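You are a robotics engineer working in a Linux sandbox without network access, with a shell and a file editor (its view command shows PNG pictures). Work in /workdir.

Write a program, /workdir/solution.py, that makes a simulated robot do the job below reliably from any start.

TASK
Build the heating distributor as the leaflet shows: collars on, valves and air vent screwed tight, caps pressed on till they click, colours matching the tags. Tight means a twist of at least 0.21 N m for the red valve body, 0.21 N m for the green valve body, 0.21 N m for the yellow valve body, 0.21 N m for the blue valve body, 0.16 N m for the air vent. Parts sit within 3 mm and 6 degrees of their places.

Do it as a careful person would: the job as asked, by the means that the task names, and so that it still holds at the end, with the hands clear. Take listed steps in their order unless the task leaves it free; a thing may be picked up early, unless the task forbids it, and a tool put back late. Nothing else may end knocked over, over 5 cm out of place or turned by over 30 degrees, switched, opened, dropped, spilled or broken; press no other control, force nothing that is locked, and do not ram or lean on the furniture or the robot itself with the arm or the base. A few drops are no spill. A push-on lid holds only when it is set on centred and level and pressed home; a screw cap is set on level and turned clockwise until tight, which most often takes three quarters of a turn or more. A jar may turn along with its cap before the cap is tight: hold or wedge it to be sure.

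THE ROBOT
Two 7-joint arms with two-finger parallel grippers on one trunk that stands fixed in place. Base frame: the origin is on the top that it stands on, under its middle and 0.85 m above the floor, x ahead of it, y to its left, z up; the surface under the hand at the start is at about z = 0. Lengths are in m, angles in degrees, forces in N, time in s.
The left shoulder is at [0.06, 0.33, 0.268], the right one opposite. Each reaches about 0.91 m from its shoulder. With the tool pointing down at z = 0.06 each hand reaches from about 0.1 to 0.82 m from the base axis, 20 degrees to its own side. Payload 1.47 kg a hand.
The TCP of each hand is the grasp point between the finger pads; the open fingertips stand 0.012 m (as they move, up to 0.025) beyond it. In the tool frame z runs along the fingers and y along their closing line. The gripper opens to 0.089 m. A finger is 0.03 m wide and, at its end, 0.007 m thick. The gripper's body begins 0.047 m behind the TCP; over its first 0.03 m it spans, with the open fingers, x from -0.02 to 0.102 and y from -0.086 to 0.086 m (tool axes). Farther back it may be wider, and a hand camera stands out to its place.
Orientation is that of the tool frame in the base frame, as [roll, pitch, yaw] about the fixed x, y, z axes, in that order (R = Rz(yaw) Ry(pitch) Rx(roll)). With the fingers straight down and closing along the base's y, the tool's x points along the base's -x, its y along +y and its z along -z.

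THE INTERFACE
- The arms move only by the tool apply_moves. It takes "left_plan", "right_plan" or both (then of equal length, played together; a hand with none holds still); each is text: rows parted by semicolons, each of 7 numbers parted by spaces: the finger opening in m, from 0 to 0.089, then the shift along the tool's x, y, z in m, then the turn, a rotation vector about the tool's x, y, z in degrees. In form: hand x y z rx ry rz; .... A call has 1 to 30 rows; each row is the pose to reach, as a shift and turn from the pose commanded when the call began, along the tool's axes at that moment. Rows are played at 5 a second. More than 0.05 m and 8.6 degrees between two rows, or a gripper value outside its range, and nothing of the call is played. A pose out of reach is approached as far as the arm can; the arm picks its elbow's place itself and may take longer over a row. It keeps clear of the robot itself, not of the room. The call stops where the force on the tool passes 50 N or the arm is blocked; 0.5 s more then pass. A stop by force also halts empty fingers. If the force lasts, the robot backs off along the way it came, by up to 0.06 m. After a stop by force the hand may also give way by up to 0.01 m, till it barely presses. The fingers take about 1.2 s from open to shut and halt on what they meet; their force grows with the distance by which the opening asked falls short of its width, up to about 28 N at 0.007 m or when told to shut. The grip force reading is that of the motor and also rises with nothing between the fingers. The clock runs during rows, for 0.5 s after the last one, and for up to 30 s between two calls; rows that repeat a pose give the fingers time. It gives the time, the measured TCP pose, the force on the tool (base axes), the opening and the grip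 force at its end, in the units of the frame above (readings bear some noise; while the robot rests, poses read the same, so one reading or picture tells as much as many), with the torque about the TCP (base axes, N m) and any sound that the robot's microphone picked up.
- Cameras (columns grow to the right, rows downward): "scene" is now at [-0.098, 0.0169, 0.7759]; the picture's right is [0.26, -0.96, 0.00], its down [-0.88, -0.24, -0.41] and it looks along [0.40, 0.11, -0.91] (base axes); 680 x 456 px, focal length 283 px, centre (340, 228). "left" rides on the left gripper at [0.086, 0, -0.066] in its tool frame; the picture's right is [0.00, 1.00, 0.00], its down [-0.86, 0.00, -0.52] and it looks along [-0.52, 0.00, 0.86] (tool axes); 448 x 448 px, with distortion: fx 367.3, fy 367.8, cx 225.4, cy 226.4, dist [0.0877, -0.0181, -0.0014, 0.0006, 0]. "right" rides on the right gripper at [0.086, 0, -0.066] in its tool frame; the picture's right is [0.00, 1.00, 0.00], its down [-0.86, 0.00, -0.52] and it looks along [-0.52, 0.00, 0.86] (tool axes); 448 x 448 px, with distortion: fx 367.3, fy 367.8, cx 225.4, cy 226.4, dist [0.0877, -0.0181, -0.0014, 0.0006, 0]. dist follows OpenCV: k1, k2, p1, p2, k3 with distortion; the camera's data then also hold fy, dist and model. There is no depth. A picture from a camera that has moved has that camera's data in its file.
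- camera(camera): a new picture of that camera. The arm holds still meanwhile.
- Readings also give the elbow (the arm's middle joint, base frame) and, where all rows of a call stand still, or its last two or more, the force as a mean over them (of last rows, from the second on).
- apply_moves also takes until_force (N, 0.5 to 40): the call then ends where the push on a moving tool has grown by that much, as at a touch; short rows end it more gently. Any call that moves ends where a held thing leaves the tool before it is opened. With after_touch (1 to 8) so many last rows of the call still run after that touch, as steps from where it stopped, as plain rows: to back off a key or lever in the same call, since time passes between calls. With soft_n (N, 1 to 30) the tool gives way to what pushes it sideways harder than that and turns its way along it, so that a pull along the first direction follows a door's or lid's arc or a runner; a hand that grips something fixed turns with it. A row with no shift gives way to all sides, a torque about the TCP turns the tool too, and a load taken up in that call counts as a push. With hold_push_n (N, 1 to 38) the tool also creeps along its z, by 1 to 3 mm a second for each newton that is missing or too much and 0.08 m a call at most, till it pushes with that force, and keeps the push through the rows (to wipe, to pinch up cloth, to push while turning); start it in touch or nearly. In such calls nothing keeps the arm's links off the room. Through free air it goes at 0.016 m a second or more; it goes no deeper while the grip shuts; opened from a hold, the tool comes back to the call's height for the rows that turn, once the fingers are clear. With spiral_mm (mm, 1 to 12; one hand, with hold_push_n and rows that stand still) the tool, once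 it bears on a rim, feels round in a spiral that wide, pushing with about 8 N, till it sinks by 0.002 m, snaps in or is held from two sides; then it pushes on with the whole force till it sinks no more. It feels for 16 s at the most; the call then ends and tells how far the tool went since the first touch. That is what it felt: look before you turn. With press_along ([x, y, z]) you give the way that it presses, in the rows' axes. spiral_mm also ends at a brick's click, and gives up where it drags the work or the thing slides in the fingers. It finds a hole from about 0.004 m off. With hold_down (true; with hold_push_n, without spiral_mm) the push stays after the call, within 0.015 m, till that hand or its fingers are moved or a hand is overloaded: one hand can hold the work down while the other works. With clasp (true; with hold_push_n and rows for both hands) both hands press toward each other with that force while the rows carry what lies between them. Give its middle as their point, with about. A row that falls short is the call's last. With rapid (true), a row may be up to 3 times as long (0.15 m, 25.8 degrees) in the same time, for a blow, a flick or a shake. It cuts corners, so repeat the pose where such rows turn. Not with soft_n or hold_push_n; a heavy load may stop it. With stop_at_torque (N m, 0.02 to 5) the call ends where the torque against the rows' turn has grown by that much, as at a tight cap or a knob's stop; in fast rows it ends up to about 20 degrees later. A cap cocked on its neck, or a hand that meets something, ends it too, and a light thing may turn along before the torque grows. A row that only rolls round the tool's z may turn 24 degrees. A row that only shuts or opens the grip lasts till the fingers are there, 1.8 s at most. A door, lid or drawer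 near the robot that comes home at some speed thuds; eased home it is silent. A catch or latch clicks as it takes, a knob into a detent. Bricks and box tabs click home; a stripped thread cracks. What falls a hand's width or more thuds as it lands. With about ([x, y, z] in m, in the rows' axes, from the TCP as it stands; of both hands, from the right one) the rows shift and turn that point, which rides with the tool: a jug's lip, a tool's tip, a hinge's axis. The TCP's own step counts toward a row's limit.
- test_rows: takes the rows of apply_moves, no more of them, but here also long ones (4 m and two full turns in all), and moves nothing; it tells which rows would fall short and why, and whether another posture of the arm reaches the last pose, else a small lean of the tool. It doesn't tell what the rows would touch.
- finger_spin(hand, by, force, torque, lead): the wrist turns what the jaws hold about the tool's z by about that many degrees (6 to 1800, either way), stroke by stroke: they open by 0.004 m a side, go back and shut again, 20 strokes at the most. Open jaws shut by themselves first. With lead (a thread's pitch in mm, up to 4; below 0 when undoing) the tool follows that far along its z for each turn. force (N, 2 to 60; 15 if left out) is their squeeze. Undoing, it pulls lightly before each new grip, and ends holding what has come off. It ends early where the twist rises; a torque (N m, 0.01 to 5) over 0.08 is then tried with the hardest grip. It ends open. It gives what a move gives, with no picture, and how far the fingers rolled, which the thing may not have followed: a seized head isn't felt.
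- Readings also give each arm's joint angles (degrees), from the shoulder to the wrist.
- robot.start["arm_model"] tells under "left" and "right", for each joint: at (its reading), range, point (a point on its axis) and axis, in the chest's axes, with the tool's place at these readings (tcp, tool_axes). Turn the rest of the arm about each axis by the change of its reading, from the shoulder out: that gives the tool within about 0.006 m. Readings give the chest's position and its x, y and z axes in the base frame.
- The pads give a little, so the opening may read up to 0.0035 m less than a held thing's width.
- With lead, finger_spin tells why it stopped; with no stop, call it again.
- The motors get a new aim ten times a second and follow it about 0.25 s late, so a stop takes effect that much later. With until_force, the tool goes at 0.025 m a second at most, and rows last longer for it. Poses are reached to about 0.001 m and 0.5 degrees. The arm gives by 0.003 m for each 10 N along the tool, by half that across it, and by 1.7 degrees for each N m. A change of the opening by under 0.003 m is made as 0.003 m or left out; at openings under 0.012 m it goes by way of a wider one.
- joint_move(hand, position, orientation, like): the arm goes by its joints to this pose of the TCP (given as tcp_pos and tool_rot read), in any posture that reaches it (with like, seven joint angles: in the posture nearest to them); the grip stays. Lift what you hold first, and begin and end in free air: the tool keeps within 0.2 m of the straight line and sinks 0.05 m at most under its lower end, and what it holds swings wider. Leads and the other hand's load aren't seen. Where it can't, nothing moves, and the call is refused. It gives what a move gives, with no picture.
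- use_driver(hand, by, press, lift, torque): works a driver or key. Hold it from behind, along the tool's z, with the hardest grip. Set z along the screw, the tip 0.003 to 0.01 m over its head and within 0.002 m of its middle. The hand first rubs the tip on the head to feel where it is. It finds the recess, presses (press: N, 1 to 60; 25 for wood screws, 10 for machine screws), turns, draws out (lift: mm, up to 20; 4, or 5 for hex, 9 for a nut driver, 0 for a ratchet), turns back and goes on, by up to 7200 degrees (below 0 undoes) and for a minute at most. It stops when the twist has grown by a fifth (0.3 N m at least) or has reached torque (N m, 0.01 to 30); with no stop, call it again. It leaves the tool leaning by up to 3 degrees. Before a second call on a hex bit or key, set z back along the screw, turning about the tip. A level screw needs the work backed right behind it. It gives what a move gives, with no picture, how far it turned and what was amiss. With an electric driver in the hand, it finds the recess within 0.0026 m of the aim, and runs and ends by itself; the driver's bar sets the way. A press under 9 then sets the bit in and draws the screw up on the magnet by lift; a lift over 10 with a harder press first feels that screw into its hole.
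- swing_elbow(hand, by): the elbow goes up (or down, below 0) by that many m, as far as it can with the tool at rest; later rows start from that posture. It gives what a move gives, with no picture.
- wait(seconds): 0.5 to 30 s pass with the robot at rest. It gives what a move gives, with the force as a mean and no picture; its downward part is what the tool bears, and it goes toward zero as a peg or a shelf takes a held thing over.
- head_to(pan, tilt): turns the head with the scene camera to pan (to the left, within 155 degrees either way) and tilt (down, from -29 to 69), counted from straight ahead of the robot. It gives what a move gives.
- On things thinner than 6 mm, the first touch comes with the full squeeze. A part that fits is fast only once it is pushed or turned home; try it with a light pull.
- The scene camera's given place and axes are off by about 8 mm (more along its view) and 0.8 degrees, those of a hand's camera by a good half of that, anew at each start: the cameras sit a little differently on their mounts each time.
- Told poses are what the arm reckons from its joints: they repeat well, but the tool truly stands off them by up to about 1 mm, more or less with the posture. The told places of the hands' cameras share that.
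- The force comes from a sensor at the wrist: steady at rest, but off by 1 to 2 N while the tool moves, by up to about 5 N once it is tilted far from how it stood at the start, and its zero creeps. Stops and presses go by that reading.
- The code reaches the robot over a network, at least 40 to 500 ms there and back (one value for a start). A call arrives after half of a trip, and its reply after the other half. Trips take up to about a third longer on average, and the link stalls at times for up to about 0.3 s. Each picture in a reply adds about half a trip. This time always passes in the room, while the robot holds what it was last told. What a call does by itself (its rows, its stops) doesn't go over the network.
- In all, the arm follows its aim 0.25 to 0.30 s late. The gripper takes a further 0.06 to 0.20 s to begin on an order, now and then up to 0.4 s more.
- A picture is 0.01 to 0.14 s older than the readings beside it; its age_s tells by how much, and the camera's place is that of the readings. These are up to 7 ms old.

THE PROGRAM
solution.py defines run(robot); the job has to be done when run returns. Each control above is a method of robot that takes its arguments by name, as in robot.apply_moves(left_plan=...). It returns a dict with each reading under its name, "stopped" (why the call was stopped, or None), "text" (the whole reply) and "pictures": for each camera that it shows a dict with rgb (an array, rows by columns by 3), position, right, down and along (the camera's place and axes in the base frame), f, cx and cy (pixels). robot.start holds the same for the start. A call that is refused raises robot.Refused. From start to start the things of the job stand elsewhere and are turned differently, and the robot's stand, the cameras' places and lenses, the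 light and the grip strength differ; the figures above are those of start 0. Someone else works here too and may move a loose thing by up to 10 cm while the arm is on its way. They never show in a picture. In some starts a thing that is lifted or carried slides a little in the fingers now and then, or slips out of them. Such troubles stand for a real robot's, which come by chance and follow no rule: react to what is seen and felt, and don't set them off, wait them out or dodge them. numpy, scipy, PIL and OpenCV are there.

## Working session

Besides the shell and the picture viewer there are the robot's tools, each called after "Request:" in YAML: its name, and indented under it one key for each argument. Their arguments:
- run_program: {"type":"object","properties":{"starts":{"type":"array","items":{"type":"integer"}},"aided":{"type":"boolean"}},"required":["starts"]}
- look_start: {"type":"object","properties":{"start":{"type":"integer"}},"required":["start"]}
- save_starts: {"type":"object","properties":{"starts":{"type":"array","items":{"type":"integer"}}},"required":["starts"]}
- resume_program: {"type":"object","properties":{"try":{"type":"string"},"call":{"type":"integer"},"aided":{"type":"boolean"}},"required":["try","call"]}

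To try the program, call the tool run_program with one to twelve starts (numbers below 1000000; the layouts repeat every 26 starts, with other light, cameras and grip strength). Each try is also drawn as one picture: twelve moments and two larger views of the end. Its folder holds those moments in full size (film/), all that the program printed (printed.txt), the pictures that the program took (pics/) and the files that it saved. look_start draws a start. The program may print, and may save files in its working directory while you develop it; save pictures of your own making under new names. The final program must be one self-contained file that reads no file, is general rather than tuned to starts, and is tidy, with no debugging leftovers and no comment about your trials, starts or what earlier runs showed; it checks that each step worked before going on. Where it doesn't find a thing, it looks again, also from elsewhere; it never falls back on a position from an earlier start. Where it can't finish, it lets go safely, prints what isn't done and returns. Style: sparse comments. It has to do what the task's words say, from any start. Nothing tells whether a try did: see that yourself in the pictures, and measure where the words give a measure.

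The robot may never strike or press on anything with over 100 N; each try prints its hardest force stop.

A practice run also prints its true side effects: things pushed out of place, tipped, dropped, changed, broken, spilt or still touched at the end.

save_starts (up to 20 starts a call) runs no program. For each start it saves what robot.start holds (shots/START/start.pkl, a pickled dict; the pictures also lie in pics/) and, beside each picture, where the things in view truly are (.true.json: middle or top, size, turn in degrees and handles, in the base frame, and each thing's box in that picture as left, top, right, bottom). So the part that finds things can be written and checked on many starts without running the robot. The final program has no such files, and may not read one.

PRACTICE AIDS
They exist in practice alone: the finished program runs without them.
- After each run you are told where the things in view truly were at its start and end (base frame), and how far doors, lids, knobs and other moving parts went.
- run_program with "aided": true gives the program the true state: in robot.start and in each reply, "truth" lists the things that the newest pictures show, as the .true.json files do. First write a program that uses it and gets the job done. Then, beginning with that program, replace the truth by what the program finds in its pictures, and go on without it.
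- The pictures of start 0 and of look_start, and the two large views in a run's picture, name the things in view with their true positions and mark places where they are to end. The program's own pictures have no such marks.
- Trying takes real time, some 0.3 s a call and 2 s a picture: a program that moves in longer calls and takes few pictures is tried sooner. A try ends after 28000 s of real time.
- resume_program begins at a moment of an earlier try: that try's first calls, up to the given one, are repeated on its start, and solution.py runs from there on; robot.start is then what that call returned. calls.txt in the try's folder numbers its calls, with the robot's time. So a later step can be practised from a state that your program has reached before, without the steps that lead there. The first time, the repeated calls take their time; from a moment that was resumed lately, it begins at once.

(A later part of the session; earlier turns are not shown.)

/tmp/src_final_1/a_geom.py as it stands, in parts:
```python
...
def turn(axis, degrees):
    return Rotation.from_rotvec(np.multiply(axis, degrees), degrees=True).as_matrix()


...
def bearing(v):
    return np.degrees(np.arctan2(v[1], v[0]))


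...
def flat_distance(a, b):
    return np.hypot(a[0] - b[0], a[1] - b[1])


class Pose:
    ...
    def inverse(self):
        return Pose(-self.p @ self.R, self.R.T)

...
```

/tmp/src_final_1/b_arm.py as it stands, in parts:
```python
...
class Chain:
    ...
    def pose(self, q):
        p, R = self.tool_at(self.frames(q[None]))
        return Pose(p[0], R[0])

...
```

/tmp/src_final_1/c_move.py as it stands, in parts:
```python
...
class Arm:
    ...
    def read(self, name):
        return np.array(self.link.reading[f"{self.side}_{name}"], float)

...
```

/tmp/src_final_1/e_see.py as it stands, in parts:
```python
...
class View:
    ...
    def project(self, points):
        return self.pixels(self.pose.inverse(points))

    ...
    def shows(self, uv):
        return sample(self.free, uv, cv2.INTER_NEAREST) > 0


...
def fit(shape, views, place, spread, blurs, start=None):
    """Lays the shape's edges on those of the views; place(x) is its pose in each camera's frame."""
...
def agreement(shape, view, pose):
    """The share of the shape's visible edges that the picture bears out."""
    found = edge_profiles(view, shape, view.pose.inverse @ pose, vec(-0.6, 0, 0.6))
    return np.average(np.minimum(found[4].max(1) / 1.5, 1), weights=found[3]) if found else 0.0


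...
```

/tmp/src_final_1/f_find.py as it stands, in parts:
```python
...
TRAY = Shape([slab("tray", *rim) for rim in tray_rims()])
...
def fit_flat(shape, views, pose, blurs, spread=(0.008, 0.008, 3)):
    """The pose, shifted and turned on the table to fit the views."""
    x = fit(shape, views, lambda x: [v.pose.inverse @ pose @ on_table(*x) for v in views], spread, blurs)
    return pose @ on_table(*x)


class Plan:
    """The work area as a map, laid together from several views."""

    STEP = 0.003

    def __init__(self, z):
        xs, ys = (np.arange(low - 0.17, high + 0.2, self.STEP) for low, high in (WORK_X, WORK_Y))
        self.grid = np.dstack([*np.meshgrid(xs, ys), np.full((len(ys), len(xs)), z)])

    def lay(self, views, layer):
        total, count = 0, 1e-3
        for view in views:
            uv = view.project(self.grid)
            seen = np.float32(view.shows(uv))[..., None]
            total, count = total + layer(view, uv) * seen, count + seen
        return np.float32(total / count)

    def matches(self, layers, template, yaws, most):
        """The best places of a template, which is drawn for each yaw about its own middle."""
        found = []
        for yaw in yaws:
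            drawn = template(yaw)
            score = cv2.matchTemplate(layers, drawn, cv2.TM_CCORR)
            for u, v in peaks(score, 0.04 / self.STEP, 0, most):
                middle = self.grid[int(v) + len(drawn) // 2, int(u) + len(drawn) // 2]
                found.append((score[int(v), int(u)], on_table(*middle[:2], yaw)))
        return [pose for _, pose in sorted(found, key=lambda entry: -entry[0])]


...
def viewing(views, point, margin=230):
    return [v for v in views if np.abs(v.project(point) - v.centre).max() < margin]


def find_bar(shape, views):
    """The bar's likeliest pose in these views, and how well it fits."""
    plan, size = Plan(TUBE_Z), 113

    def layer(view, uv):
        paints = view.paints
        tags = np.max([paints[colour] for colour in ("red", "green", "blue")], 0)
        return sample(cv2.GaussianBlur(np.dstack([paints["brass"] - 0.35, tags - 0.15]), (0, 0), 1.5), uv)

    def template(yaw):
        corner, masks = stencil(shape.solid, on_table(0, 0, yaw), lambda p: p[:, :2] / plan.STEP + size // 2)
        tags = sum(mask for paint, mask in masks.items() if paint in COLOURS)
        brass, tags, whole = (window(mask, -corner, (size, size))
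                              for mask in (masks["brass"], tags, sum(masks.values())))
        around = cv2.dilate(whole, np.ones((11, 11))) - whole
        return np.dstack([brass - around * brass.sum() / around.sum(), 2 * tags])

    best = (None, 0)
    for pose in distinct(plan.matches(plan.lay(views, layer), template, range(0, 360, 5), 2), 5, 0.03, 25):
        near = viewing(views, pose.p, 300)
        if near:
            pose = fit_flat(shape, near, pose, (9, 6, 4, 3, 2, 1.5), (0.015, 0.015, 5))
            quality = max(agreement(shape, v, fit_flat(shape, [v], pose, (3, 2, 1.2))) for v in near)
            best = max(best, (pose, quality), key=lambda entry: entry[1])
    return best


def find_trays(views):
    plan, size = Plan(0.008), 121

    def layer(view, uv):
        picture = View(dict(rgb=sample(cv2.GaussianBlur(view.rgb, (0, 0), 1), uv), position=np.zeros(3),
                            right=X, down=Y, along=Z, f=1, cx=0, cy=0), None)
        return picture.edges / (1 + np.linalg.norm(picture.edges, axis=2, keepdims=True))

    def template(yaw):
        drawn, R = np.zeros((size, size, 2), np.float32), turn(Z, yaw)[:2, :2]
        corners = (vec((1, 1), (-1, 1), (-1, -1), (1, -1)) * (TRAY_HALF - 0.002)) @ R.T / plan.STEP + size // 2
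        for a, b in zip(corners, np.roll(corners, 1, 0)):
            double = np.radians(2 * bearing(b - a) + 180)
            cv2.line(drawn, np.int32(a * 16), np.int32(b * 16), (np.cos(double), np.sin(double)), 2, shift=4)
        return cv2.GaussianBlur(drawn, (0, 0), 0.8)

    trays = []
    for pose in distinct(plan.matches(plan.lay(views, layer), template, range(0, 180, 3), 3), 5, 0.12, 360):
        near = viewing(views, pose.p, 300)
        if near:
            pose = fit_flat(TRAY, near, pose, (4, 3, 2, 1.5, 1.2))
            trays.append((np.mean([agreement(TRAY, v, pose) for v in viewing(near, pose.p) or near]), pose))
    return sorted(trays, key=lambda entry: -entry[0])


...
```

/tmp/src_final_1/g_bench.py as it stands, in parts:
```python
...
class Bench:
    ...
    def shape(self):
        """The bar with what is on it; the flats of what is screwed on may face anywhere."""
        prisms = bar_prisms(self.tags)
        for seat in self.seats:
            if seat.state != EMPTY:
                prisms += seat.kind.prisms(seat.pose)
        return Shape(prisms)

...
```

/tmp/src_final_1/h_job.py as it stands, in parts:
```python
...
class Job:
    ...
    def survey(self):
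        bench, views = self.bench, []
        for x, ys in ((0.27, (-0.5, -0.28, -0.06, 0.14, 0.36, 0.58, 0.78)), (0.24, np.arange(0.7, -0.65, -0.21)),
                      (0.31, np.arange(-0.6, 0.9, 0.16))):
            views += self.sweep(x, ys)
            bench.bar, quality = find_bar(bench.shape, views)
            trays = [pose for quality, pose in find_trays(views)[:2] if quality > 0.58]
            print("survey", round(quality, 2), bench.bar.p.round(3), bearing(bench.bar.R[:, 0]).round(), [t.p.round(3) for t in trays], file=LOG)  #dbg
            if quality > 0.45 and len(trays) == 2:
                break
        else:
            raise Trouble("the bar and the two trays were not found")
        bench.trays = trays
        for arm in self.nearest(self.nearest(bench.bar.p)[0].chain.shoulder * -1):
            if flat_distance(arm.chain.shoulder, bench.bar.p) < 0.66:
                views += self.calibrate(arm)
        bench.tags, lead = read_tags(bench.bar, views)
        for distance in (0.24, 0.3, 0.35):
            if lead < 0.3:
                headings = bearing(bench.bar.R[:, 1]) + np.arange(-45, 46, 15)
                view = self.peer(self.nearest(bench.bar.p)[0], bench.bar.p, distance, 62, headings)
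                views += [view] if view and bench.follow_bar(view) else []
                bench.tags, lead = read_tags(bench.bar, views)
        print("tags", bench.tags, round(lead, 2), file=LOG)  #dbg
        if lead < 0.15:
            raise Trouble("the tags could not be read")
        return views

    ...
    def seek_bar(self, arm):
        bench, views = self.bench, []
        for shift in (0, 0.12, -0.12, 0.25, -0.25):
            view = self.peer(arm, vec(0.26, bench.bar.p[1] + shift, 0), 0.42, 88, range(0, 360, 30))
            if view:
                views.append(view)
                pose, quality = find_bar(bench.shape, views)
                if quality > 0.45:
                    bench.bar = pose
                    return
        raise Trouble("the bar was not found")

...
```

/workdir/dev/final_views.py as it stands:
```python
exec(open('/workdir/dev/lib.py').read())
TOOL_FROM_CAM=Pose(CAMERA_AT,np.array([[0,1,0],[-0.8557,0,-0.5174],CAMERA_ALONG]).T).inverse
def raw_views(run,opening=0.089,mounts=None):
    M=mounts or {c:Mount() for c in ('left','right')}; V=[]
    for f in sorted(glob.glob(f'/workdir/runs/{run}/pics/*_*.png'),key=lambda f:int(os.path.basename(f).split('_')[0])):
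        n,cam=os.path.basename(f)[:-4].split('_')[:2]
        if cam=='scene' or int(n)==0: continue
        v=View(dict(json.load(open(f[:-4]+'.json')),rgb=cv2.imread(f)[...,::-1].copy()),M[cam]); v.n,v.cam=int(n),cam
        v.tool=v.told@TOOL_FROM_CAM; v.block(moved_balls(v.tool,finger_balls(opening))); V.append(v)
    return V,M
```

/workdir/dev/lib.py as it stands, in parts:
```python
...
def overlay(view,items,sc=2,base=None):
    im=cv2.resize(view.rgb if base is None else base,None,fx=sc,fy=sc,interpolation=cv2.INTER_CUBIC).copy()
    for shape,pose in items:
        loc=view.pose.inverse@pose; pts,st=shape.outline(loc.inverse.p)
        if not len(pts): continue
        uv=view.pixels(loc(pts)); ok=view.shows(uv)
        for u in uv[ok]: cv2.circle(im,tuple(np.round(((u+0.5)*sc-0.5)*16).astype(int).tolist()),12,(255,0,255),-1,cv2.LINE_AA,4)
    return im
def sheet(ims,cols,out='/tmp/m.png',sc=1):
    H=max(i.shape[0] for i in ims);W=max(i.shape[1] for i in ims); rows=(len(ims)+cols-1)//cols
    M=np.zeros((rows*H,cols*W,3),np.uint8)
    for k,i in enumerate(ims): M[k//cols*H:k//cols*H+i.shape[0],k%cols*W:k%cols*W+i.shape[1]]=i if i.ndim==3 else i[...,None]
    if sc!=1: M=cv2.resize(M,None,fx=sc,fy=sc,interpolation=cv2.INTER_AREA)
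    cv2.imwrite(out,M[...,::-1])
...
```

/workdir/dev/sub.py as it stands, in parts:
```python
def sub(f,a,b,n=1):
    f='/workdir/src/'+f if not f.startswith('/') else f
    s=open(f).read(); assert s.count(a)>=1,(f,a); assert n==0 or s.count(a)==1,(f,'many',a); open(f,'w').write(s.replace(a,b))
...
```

View /tmp/m.png

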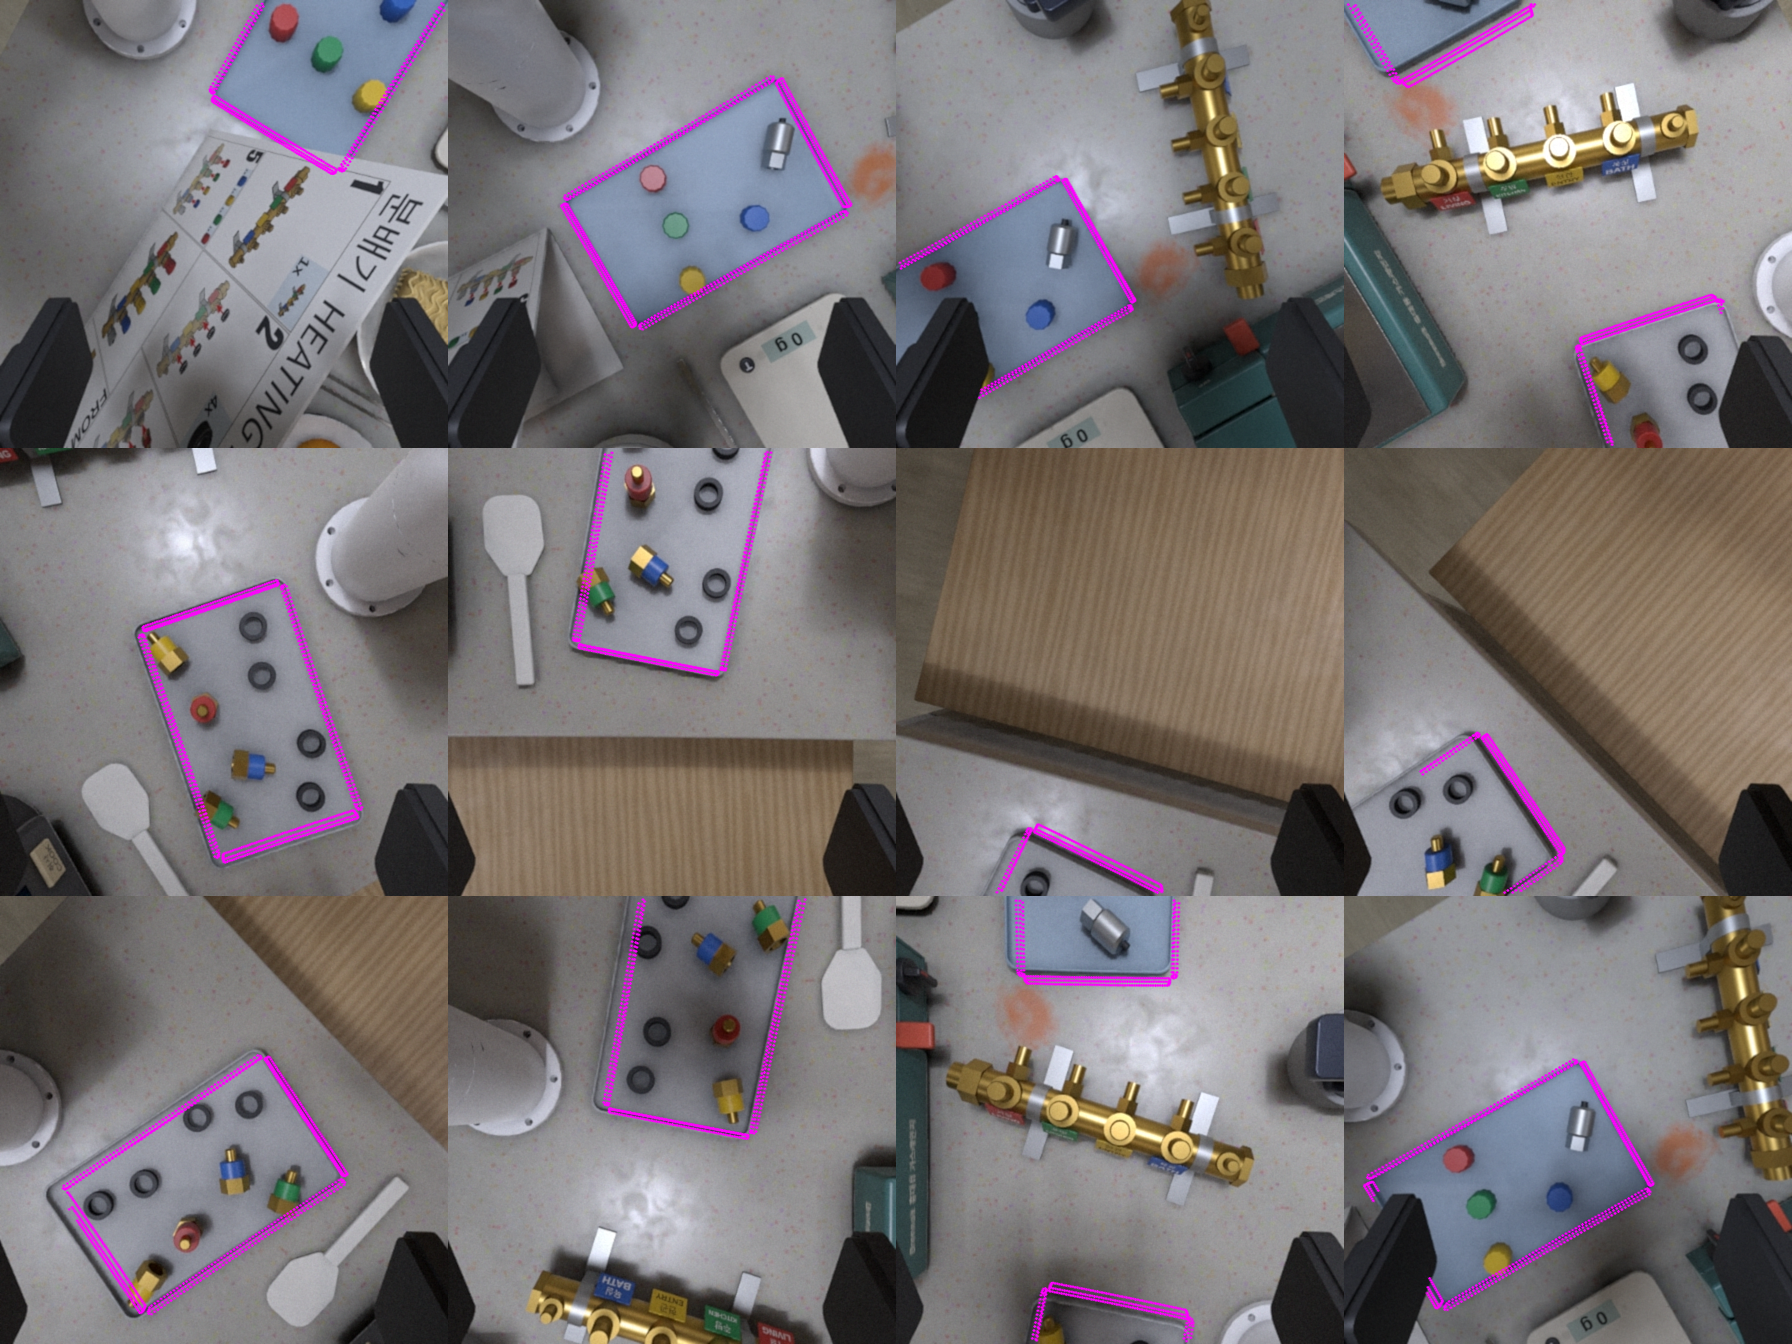

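```bash
cd /workdir; ls runs | wc -l; ls runs | sed 's/_start.*//' | uniq -c | tail -20; cat > /tmp/t2.py <<'EOF'
exec(open('/workdir/dev/final_views.py').read())
def loose(shape,views,pose):
    scores,weights=[],[]
    for view in views:
        def place(x): return pose@Pose(x[:3],turn(Z,x[3]))
        x=fit(shape,[view],lambda x:[view.pose.inverse@place(x)],(0.008,0.008,0.008,1.5),(6,4,3,2,1.2))
        scores.append(agreement(shape,view,place(x))); weights.append(view.shows(view.project(pose(shape.points))).mean()**2)
    return np.dot(scores,weights)/max(sum(weights),0.5)
runs=[os.path.basename(r) for r in sorted(glob.glob('/workdir/runs/03[024]_*')+glob.glob('/workdir/runs/028_*'))]
for run in runs:
    V,M=raw_views(run); V=[v for v in V[:7] if abs(v.told.p[2]-0.44)<0.01]
    T=find_trays(V); b,q=find_bar(Bench().shape,V)
    print(run,len(V),'bar',round(q,2),round(loose(Bench().shape,viewing(V,b.p,300),b),2),[(round(float(q),2),round(float(loose(TRAY,viewing(V,p.p,300),p)),2)) for q,p in T],flush=True)
EOF
export OMP_NUM_THREADS=1 OPENBLAS_NUM_THREADS=1; timeout 560 python3 /tmp/t2.py
```

```text
80
      1 015
      2 016
      1 017
      4 018
      2 019
      3 020
      1 021
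      4 022
      1 023
      1 024
      1 025
      1 026
      1 027
      6 028
      1 029
      8 030
      1 031
      8 032
      1 033
     12 034
028_start27 7 bar 0.72 0.72 [(0.79, 0.82), (0.75, 0.79), (0.27, 0.32), (0.24, 0.34), (0.21, 0.33)]
028_start31 7 bar 0.77 0.74 [(0.75, 0.74), (0.6, 0.77), (0.4, 0.38), (0.31, 0.33), (0.27, 0.3)]
028_start33 7 bar 0.84 0.74 [(0.76, 0.82), (0.67, 0.72), (0.35, 0.34), (0.24, 0.29), (0.17, 0.17)]
028_start40 7 bar 0.75 0.75 [(0.72, 0.76), (0.63, 0.64), (0.41, 0.22), (0.3, 0.28), (0.16, 0.19)]
028_start42 7 bar 0.87 0.75 [(0.78, 0.8), (0.72, 0.77), (0.34, 0.37), (0.32, 0.33), (0.25, 0.3)]
028_start51 7 bar 0.73 0.72 [(0.74, 0.78), (0.7, 0.71), (0.37, 0.37), (0.35, 0.36), (0.24, 0.25)]
030_start29 7 bar 0.89 0.7 [(0.77, 0.82), (0.7, 0.75), (0.31, 0.33), (0.23, 0.28), (0.21, 0.27)]
030_start30 7 bar 0.76 0.76 [(0.8, 0.82), (0.71, 0.75), (0.33, 0.41), (0.26, 0.32), (0.24, 0.36)]
030_start32 7 bar 0.79 0.74 [(0.81, 0.84), (0.71, 0.76), (0.27, 0.33), (0.23, 0.34), (0.21, 0.21)]
030_start34 7 bar 0.79 0.72 [(0.74, 0.8), (0.73, 0.74), (0.37, 0.35), (0.23, 0.28), (0.21, 0.2)]
030_start35 7 bar 0.77 0.75 [(0.73, 0.75), (0.73, 0.76), (0.32, 0.37), (0.22, 0.34), (0.21, 0.21)]
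030_start36 7 bar 0.85 0.69 [(0.7, 0.71), (0.59, 0.75), (0.34, 0.39), (0.32, 0.35), (0.26, 0.28)]
030_start37 7 bar 0.92 0.71 [(0.84, 0.82), (0.71, 0.73), (0.24, 0.3), (0.19, 0.19), (0.19, 0.19)]
030_start41 7 bar 0.76 0.72 [(0.76, 0.77), (0.76, 0.76), (0.41, 0.24), (0.31, 0.41), (0.22, 0.31)]
032_start43 7 bar 0.66 0.71 [(0.69, 0.71), (0.67, 0.77), (0.35, 0.39), (0.29, 0.36), (0.27, 0.3)]
032_start44 7 bar 0.97 0.47 [(0.76, 0.85), (0.66, 0.72), (0.36, 0.32), (0.31, 0.42), (0.3, 0.38)]
032_start45 7 bar 0.8 0.69 [(0.71, 0.71), (0.58, 0.77), (0.41, 0.38), (0.38, 0.36), (0.24, 0.23)]
032_start47 7 bar 0.74 0.71 [(0.76, 0.8), (0.75, 0.71), (0.32, 0.35), (0.28, 0.27), (0.22, 0.22)]
032_start48 7 bar 0.78 0.71 [(0.79, 0.84), (0.61, 0.68), (0.28, 0.29), (0.23, 0.3), (0.21, 0.2)]
032_start49 7 bar 0.76 0.72 [(0.77, 0.78), (0.75, 0.75), (0.29, 0.39), (0.22, 0.21), (0.21, 0.21)]
032_start50 7 bar 0.77 0.71 [(0.8, 0.85), (0.7, 0.8), (0.39, 0.4), (0.37, 0.34), (0.28, 0.39)]
032_start90 7 bar 0.94 0.44 [(0.76, 0.86), (0.67, 0.67), (0.29, 0.31), (0.24, 0.25), (0.18, 0.23)]
034_start159916 7 bar 0.85 0.71 [(0.73, 0.77), (0.7, 0.76), (0.28, 0.37), (0.27, 0.33), (0.24, 0.24)]
034_start17316 7 bar 0.72 0.71 [(0.67, 0.74), (0.64, 0.76), (0.42, 0.38), (0.28, 0.29), (0.2, 0.26)]
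034_start283884 7 bar 0.84 0.72 [(0.78, 0.83), (0.65, 0.72), (0.26, 0.31), (0.26, 0.35), (0.19, 0.19)]
034_start35887 7 bar 0.92 0.44 [(0.73, 0.79), (0.71, 0.78), (0.38, 0.38), (0.26, 0.31), (0.21, 0.23)]
034_start388508 7 bar 0.79 0.71 [(0.75, 0.82), (0.57, 0.73), (0.28, 0.33), (0.27, 0.32), (0.21, 0.21)]
034_start454069 7 bar 0.72 0.7 [(0.73, 0.74), (0.7, 0.73), (0.4, 0.39), (0.25, 0.29), (0.2, 0.2)]
034_start454390 7 bar 0.77 0.75 [(0.77, 0.82), (0.68, 0.69), (0.26, 0.35), (0.22, 0.3), (0.15, 0.15)]
034_start454888 7 bar 0.95 0.46 [(0.8, 0.86), (0.69, 0.74), (0.36, 0.43), (0.34, 0.34), (0.23, 0.3)]
034_start508770 7 bar 0.79 0.75 [(0.81, 0.83), (0.71, 0.7), (0.27, 0.34), (0.26, 0.28), (0.16, 0.15)]
034_start674764 7 bar 0.82 0.71 [(0.8, 0.86), (0.68, 0.69), (0.3, 0.35), (0.28, 0.28), (0.25, 0.32)]
034_start803106 7 bar 0.9 0.47 [(0.84, 0.86), (0.71, 0.74), (0.35, 0.33), (0.3, 0.35), (0.2, 0.22)]
034_start920310 7 bar 0.75 0.75 [(0.74, 0.83), (0.67, 0.67), (0.34, 0.37), (0.2, 0.19), (0.19, 0.21)]
```

```bash
cd /workdir; cat > /tmp/t3.py <<'EOF'
exec(open('/workdir/dev/final_views.py').read())
def loose(shape,views,pose):
    scores,weights=[],[]
    for view in views:
        def place(x): return pose@Pose(x[:3],turn(Z,x[3]))
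        x=fit(shape,[view],lambda x:[view.pose.inverse@place(x)],(0.008,0.008,0.008,1.5),(6,4,3,2,1.2))
        scores.append(agreement(shape,view,place(x))); weights.append(view.shows(view.project(pose(shape.points))).mean()**2)
    print('    ',pose.p.round(3),round(bearing(pose.R[:,0])),np.round(scores,2),np.round(weights,2))
    return np.dot(scores,weights)/max(sum(weights),0.5)
src=open('/workdir/src/f_find.py').read()
src=src.replace("quality = max(agreement(shape, v, fit_flat(shape, [v], pose, (3, 2, 1.2))) for v in near)","quality = loose(shape,near,pose)")
exec(src)
ims=[]
for run in ['032_start44','032_start90','034_start35887','034_start454888','034_start803106']:
    V,M=raw_views(run); V=[v for v in V[:7] if abs(v.told.p[2]-0.44)<0.01]
    b,q=find_bar(Bench().shape,V)
    print(run,len(V),'bar',round(q,2),b.p.round(3),flush=True)
    ims+=[overlay(v,[(Bench().shape,b)],1) for v in sorted(V,key=lambda v:flat_distance(v.pose.p,b.p))[:2]]
sheet(ims,4)
EOF
export OMP_NUM_THREADS=1 OPENBLAS_NUM_THREADS=1; timeout 560 python3 /tmp/t3.py
```

```text
     [0.264 0.043 0.   ] -33 [0.73 0.77 0.73 0.91] [0. 1. 1. 0.]
     [0.204 0.068 0.   ] -32 [0.49 0.4  0.24] [0.81 1.   0.  ]
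     [0.312 0.012 0.   ] -33 [0.54 0.46 0.46 0.21] [0.   1.   0.84 0.  ]
     [0.262 0.041 0.   ] 150 [0.16 0.26 0.24 0.26] [0. 1. 1. 0.]
     [0.299 0.021 0.   ] 147 [0.51 0.46 0.48 0.97] [0.   1.   0.97 0.  ]
032_start44 7 bar 0.75 [0.264 0.043 0.   ]
     [0.274 0.069 0.   ] 0 [0.64 0.66 0.69 0.94] [0.   0.99 1.   0.  ]
     [0.216 0.069 0.   ] -1 [0.15 0.42 0.39 0.21] [0.   0.93 1.   0.  ]
     [0.294 0.069 0.   ] 180 [0.41 0.26 0.31 0.67] [0.   0.95 1.   0.  ]
     [0.232 0.067 0.   ] -179 [0.   0.22 0.25 0.31] [0.   0.97 1.   0.  ]
     [0.315 0.068 0.   ] 180 [0.64 0.4  0.47 0.94] [0.   0.88 1.   0.  ]
032_start90 7 bar 0.68 [0.274 0.069 0.   ]
     [0.245 0.026 0.   ] -32 [0.77 0.71 0.69 0.92] [0. 1. 1. 0.]
     [ 0.294 -0.005  0.   ] -32 [0.37 0.43 0.43 0.16] [0.01 1.   0.88 0.  ]
     [0.195 0.057 0.   ] -32 [0.34 0.48 0.38 0.1 ] [0.  0.8 1.  0. ]
     [0.262 0.015 0.   ] 148 [0.29 0.3  0.3  0.34] [0.03 1.   1.   0.  ]
     [0.28  0.004 0.   ] 148 [0.37 0.43 0.45 0.92] [0.04 1.   0.99 0.  ]
034_start35887 7 bar 0.7 [0.245 0.026 0.   ]
     [0.256 0.041 0.   ] -33 [0.78 0.73 0.75 0.88] [0. 1. 1. 0.]
     [0.207 0.073 0.   ] -33 [0.08 0.48 0.41 0.18] [0.   0.83 1.   0.  ]
     [0.272 0.031 0.   ] 147 [0.3  0.3  0.31 0.45] [0. 1. 1. 0.]
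     [0.305 0.01  0.   ] -32 [0.13 0.45 0.47 0.23] [0.   1.   0.86 0.  ]
     [0.291 0.019 0.   ] 148 [0.57 0.44 0.48 0.95] [0.   1.   0.98 0.  ]
034_start454888 7 bar 0.74 [0.256 0.041 0.   ]
     [0.257 0.042 0.   ] -32 [0.87 0.74 0.75 0.95] [0. 1. 1. 0.]
     [0.207 0.074 0.   ] -32 [0.05 0.5  0.41 0.18] [0.   0.81 1.   0.  ]
     [0.273 0.032 0.   ] 148 [0.22 0.3  0.32 0.53] [0. 1. 1. 0.]
     [0.306 0.011 0.   ] -32 [0.11 0.45 0.47 0.25] [0.   1.   0.86 0.  ]
     [0.292 0.019 0.   ] 147 [0.63 0.45 0.49 0.97] [0.   1.   0.98 0.  ]
034_start803106 7 bar 0.74 [0.257 0.042 0.   ]
```

View /tmp/m.png

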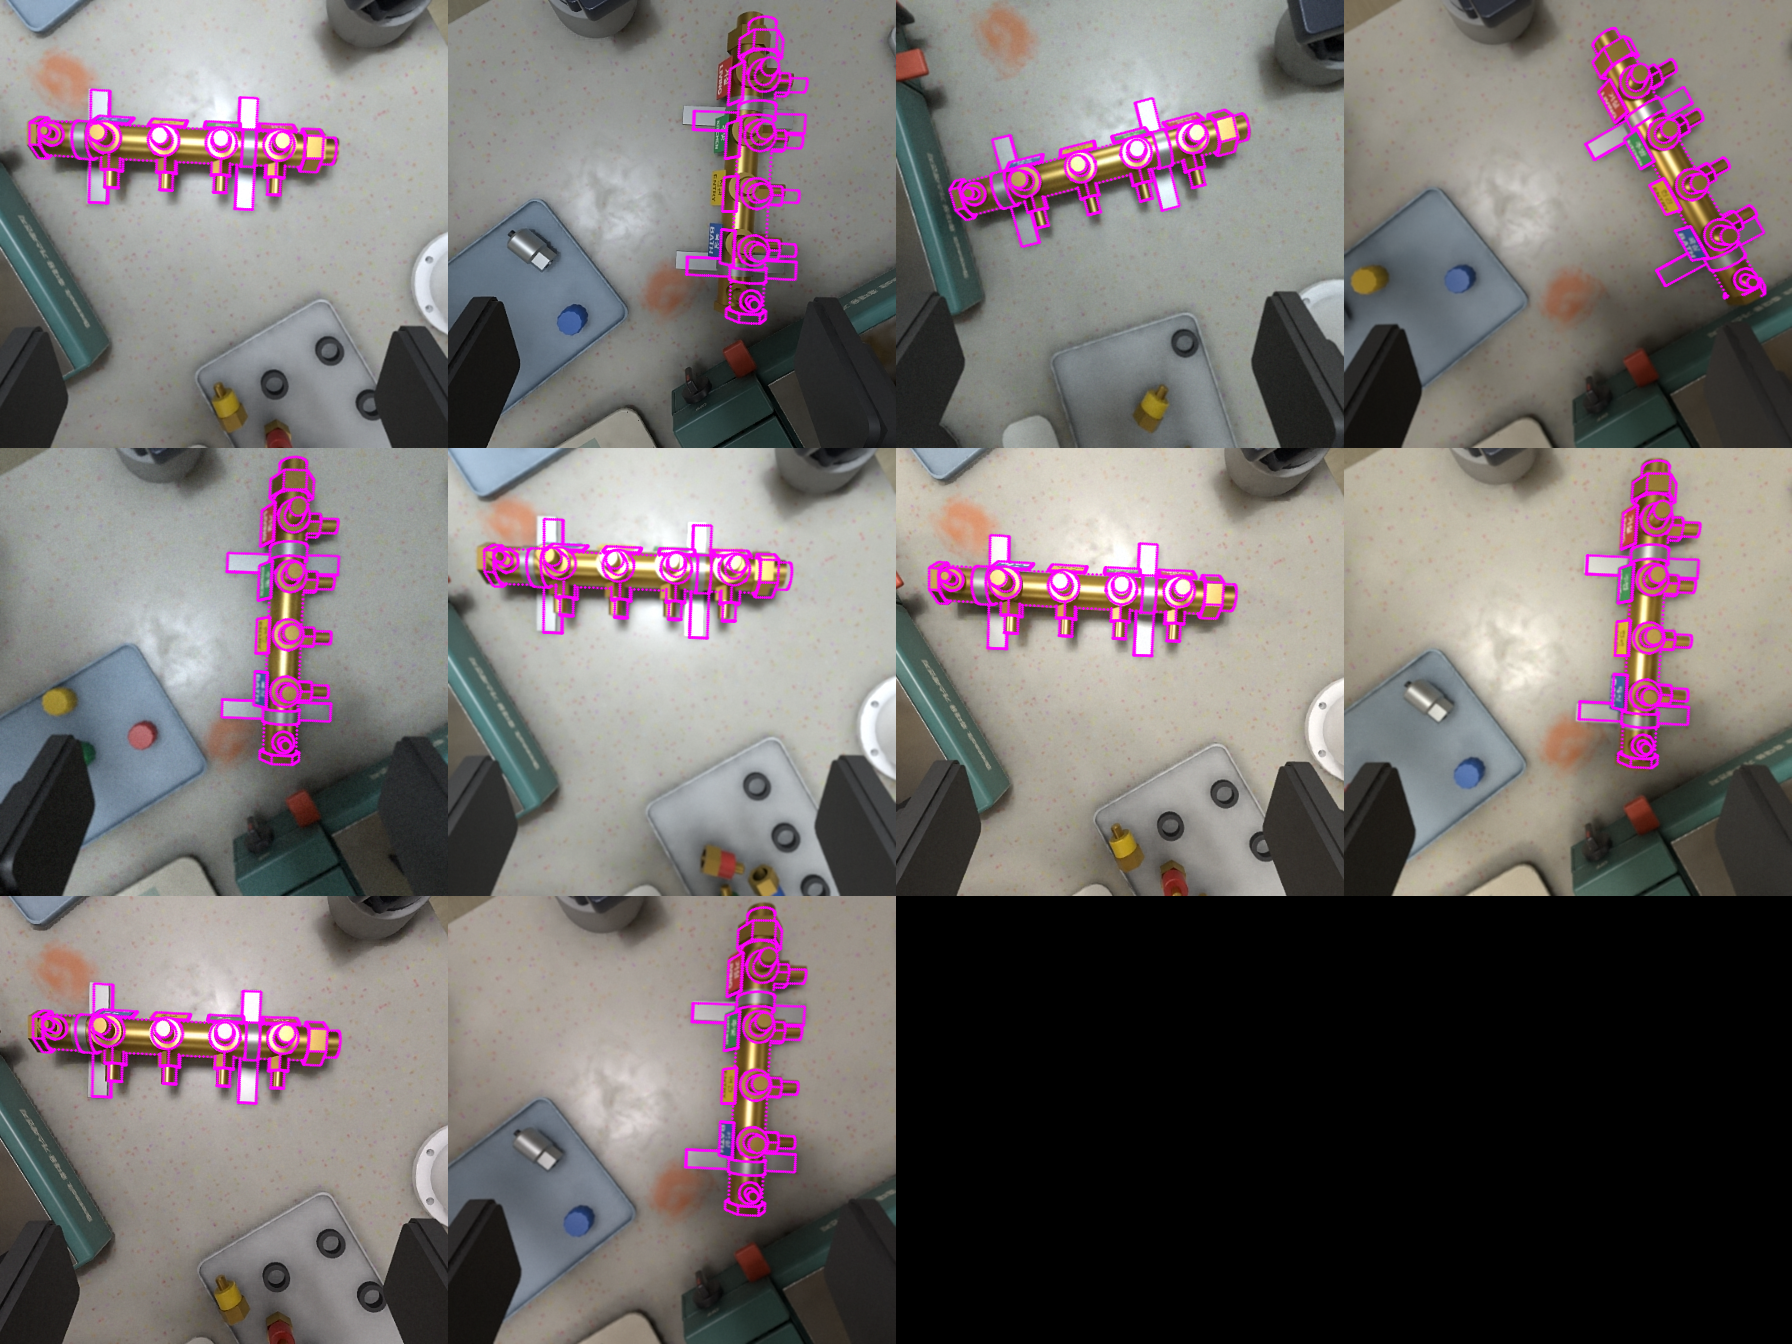

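```bash
cd /workdir; cat dev/sub.py; python3 - <<'EOF'
exec(open('/workdir/dev/sub.py').read())
sub('f_find.py','''class Plan:
''','''def support(shape, views, pose):
    """How well the views bear out the shape at about this pose; each camera may sit off its told place."""
    def place(x):
        return pose @ Pose(x[:3], turn(Z, x[3]))

    scores = []
    for view in views:
        x = fit(shape, [view], lambda x: [view.pose.inverse @ place(x)], (0.008, 0.008, 0.008, 1.5), (6, 4, 3, 2, 1.2))
        scores.append(agreement(shape, view, place(x)))
    weights = [view.shows(view.project(pose(shape.points))).mean() ** 2 for view in views]
    return np.dot(scores, weights) / max(sum(weights), 0.4)


class Plan:
''')
sub('f_find.py','''            quality = max(agreement(shape, v, fit_flat(shape, [v], pose, (3, 2, 1.2))) for v in near)
            best = max(best, (pose, quality), key=lambda entry: entry[1])
''','''            best = max(best, (pose, support(shape, near, pose)), key=lambda entry: entry[1])
''')
sub('f_find.py','''            trays.append((np.mean([agreement(TRAY, v, pose) for v in viewing(near, pose.p) or near]), pose))
''','''            trays.append((support(TRAY, near, pose), pose))
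''')
sub('h_job.py','''[:2] if quality > 0.58]''','''[:2] if quality > 0.52]''')
sub('h_job.py','''            if quality > 0.45 and len(trays) == 2:''','''            if quality > 0.54 and len(trays) == 2:''')
sub('h_job.py','''                if quality > 0.45:
                    bench.bar = pose''','''                if quality > 0.54:
                    bench.bar = pose''')
EOF
cat runs/034_start454888/printed.txt; grep -c . runs/034_start454888/calls.txt; head -3 runs/034_start454888/calls.txt; ls runs/034_start454888
```

```text
def sub(f,a,b,n=1):
    f='/workdir/src/'+f if not f.startswith('/') else f
    s=open(f).read(); assert s.count(a)>=1,(f,a); assert n==0 or s.count(a)==1,(f,'many',a); open(f,'w').write(s.replace(a,b))
def between(f,a,b,new):
    f='/workdir/src/'+f; s=open(f).read(); i=s.index(a); j=s.index(b,i+1) if b else len(s); open(f,'w').write(s[:i]+new+s[j:])
the green valve was not gripped; trying again
the green valve is not where it was; trying again
the left hand was stopped as it rose; trying again
the yellow valve is not where it was; trying again
the yellow valve is not where it was; trying again
the yellow valve is not where it was; trying again
the yellow valve is not where it was; trying again
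the yellow valve is not where it was; trying again
the yellow valve is not where it was; trying again
the yellow valve is not where it was; trying again
a yellow valve can't be found
Not done: yellow valve, air vent, red cap, green cap, yellow cap, blue cap
707
1 2.4 s joint_move
2 4.0 s joint_move
3 5.9 s joint_move
calls.txt
film
film.png
pics
printed.txt
solution.py
```

View /workdir/runs/034_start454888/film.png

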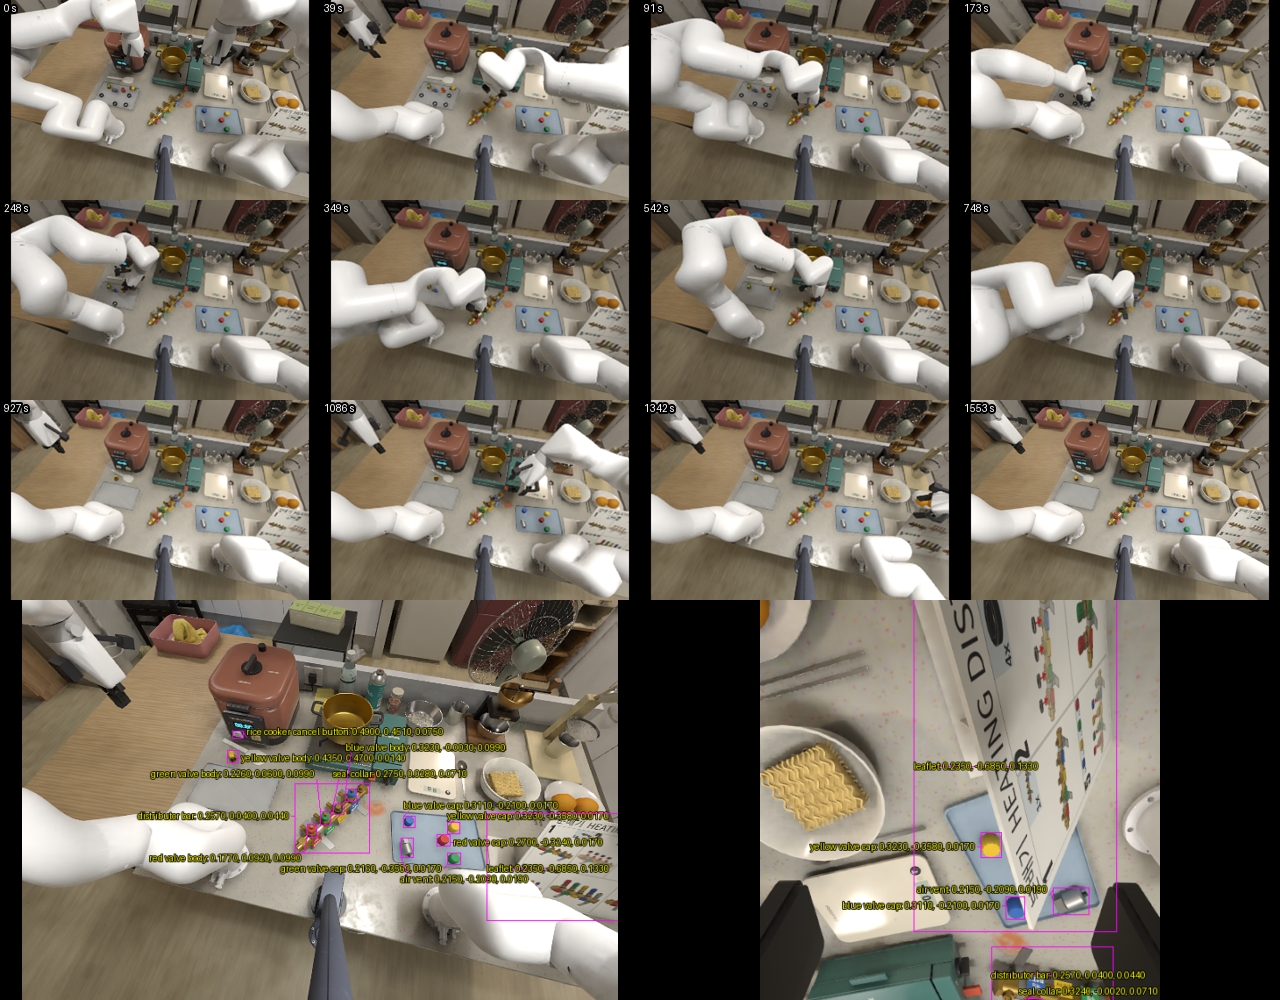

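```bash
cd /workdir; awk '$2>690 && $2<860' runs/034_start454888/calls.txt | cut -c1-150; ls runs/034_start454888/pics/*.png | sed 's/.*\///' | tr '\n' ' '
```

```text
317 691.5 s apply_moves
318 693.5 s joint_move
319 695.1 s joint_move
320 696.4 s joint_move
321 696.6 s camera
322 699.2 s apply_moves
323 706.2 s apply_moves
324 707.8 s apply_moves
325 709.2 s apply_moves
326 710.4 s apply_moves
327 712.2 s apply_moves
328 714.5 s joint_move
329 714.7 s camera
330 716.5 s apply_moves
331 719.9 s apply_moves
332 722.6 s apply_moves
333 723.6 s apply_moves
334 725.0 s apply_moves
335 728.6 s apply_moves
336 729.6 s apply_moves
337 731.0 s apply_moves
338 732.0 s apply_moves
339 736.1 s apply_moves
340 737.3 s apply_moves
341 740.8 s apply_moves
342 742.2 s apply_moves
343 743.2 s apply_moves
344 748.2 s apply_moves
345 749.4 s apply_moves
346 752.8 s apply_moves
347 754.4 s apply_moves
348 755.3 s apply_moves
349 759.9 s apply_moves
350 761.1 s apply_moves
351 764.5 s apply_moves
352 766.1 s apply_moves
353 767.2 s apply_moves
354 771.5 s apply_moves
355 772.9 s apply_moves
356 773.9 s apply_moves
357 774.9 s apply_moves
358 776.5 s apply_moves
359 777.7 s apply_moves
360 778.6 s apply_moves
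361 780.0 s apply_moves
362 781.4 s apply_moves
363 781.6 s camera
364 785.0 s joint_move
365 785.3 s camera
366 787.9 s apply_moves
367 788.9 s apply_moves
368 796.4 s apply_moves
369 798.0 s apply_moves
370 799.3 s apply_moves
371 800.6 s apply_moves
372 802.4 s apply_moves
373 807.3 s joint_move
374 814.1 s apply_moves
375 817.1 s apply_moves
376 818.5 s apply_moves
377 819.9 s apply_moves
378 821.4 s apply_moves
379 822.1 s camera
380 825.8 s apply_moves
381 826.8 s apply_moves
382 827.8 s apply_moves
383 836.4 s apply_moves
384 838.0 s apply_moves
385 839.3 s apply_moves
386 840.7 s apply_moves
387 842.5 s apply_moves
388 848.3 s joint_move
389 855.1 s apply_moves
390 858.4 s apply_moves
391 859.8 s apply_moves
000_left.png 000_right.png 000_scene.png 005_right.png 007_right.png 009_right.png 013_left.png 015_left.png 018_left.png 021_left.png 026_right.png 028_right.png 032_right.png 035_right.png 037_right.png 040_right.png 042_right.png 046_right.png 049_right.png 054_left.png 057_left.png 061_left.png 063_left.png 066_left.png 077_left.png 084_left.png 088_left.png 099_left.png 108_left.png 111_left.png 122_left.png 131_left.png 133_left.png 150_left.png 159_left.png 168_left.png 172_left.png 181_left.png 233_left.png 237_left.png 253_left.png 262_left.png 312_left.png 317_left.png 332_left.png 344_left.png 346_left.png 365_left.png 374_left.png 409_left.png 411_left.png 426_left.png 442_left.png 451_left.png 453_left.png 455_left.png 457_left.png 460_left.png 469_left.png 475_right.png 477_right.png 479_right.png 482_left.png 484_left.png 486_left.png 488_left.png 490_left.png 494_left.png 500_left.png 505_left.png 510_right.png 512_right.png 514_right.png 518_left.png 520_left.png 523_left.png 525_left.png 527_left.png 529_left.png 531_left.png 533_left.png 535_left.png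 538_left.png 540_left.png 543_left.png 548_right.png 550_right.png 552_right.png 555_left.png 557_left.png 559_left.png 561_left.png 563_left.png 566_left.png 568_left.png 570_left.png 577_right.png 579_right.png 581_right.png 585_left.png 587_left.png 589_left.png 591_left.png 594_left.png 598_left.png 600_left.png 603_right.png 606_right.png 610_right.png 614_left.png 616_left.png 618_left.png 620_left.png 623_left.png 628_left.png 630_left.png 632_left.png 641_right.png 643_right.png 645_right.png 649_left.png 651_left.png 653_left.png 655_left.png 657_left.png 659_left.png 661_left.png 664_right.png 666_right.png 669_right.png 672_left.png 674_left.png 676_left.png 678_left.png 680_left.png 682_left.png 685_left.png 687_left.png 689_left.png 693_right.png 695_right.png 697_right.png 702_left.png 704_left.png 706_left.png 708_left.png 710_left.png 713_left.png 718_left.png 720_left.png 723_right.png 725_right.png 729_right.png 733_left.png 735_left.png 738_left.png 740_left.png 745_left.png 752_left.png 754_left.png 756_left.png 761_right.png 763_right.png 765_right.png 
```

```bash
cd /workdir; cat > /tmp/t4.py <<'EOF'
exec(open('/workdir/dev/final_views.py').read())
run=sys.argv[1]; ns=list(map(int,sys.argv[2:]))
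V,M=raw_views(run); ims=[]
for v in V:
    if v.n in ns:
        im=v.rgb.copy(); cv2.putText(im,f"{v.n} {v.tool.p.round(3)}",(5,20),0,0.5,(255,0,0),2); ims.append(im)
sheet(ims,4)
EOF
python3 /tmp/t4.py 034_start454888 409 411 426 442 451 453 455 457 460 469 482 484;  awk '$2>850 && $2<930' runs/034_start454888/calls.txt | cut -c1-150
```

```text
389 855.1 s apply_moves
390 858.4 s apply_moves
391 859.8 s apply_moves
392 862.0 s apply_moves
393 864.4 s joint_move
394 864.6 s camera
395 867.8 s apply_moves
396 874.6 s apply_moves
397 876.2 s apply_moves
398 877.6 s apply_moves
399 878.8 s apply_moves
400 880.5 s apply_moves
401 882.3 s joint_move
402 882.5 s camera
403 885.1 s joint_move
404 885.3 s camera
405 888.9 s joint_move
406 889.1 s camera
407 893.7 s joint_move
408 894.0 s camera
409 898.5 s joint_move
410 900.6 s joint_move
411 900.9 s camera
412 906.2 s joint_move
413 908.5 s joint_move
414 909.9 s joint_move
415 912.6 s joint_move
416 914.9 s joint_move
417 916.5 s joint_move
418 919.1 s joint_move
419 920.2 s joint_move
420 920.5 s camera
421 923.8 s joint_move
422 925.3 s joint_move
423 927.1 s joint_move
424 929.7 s joint_move
```

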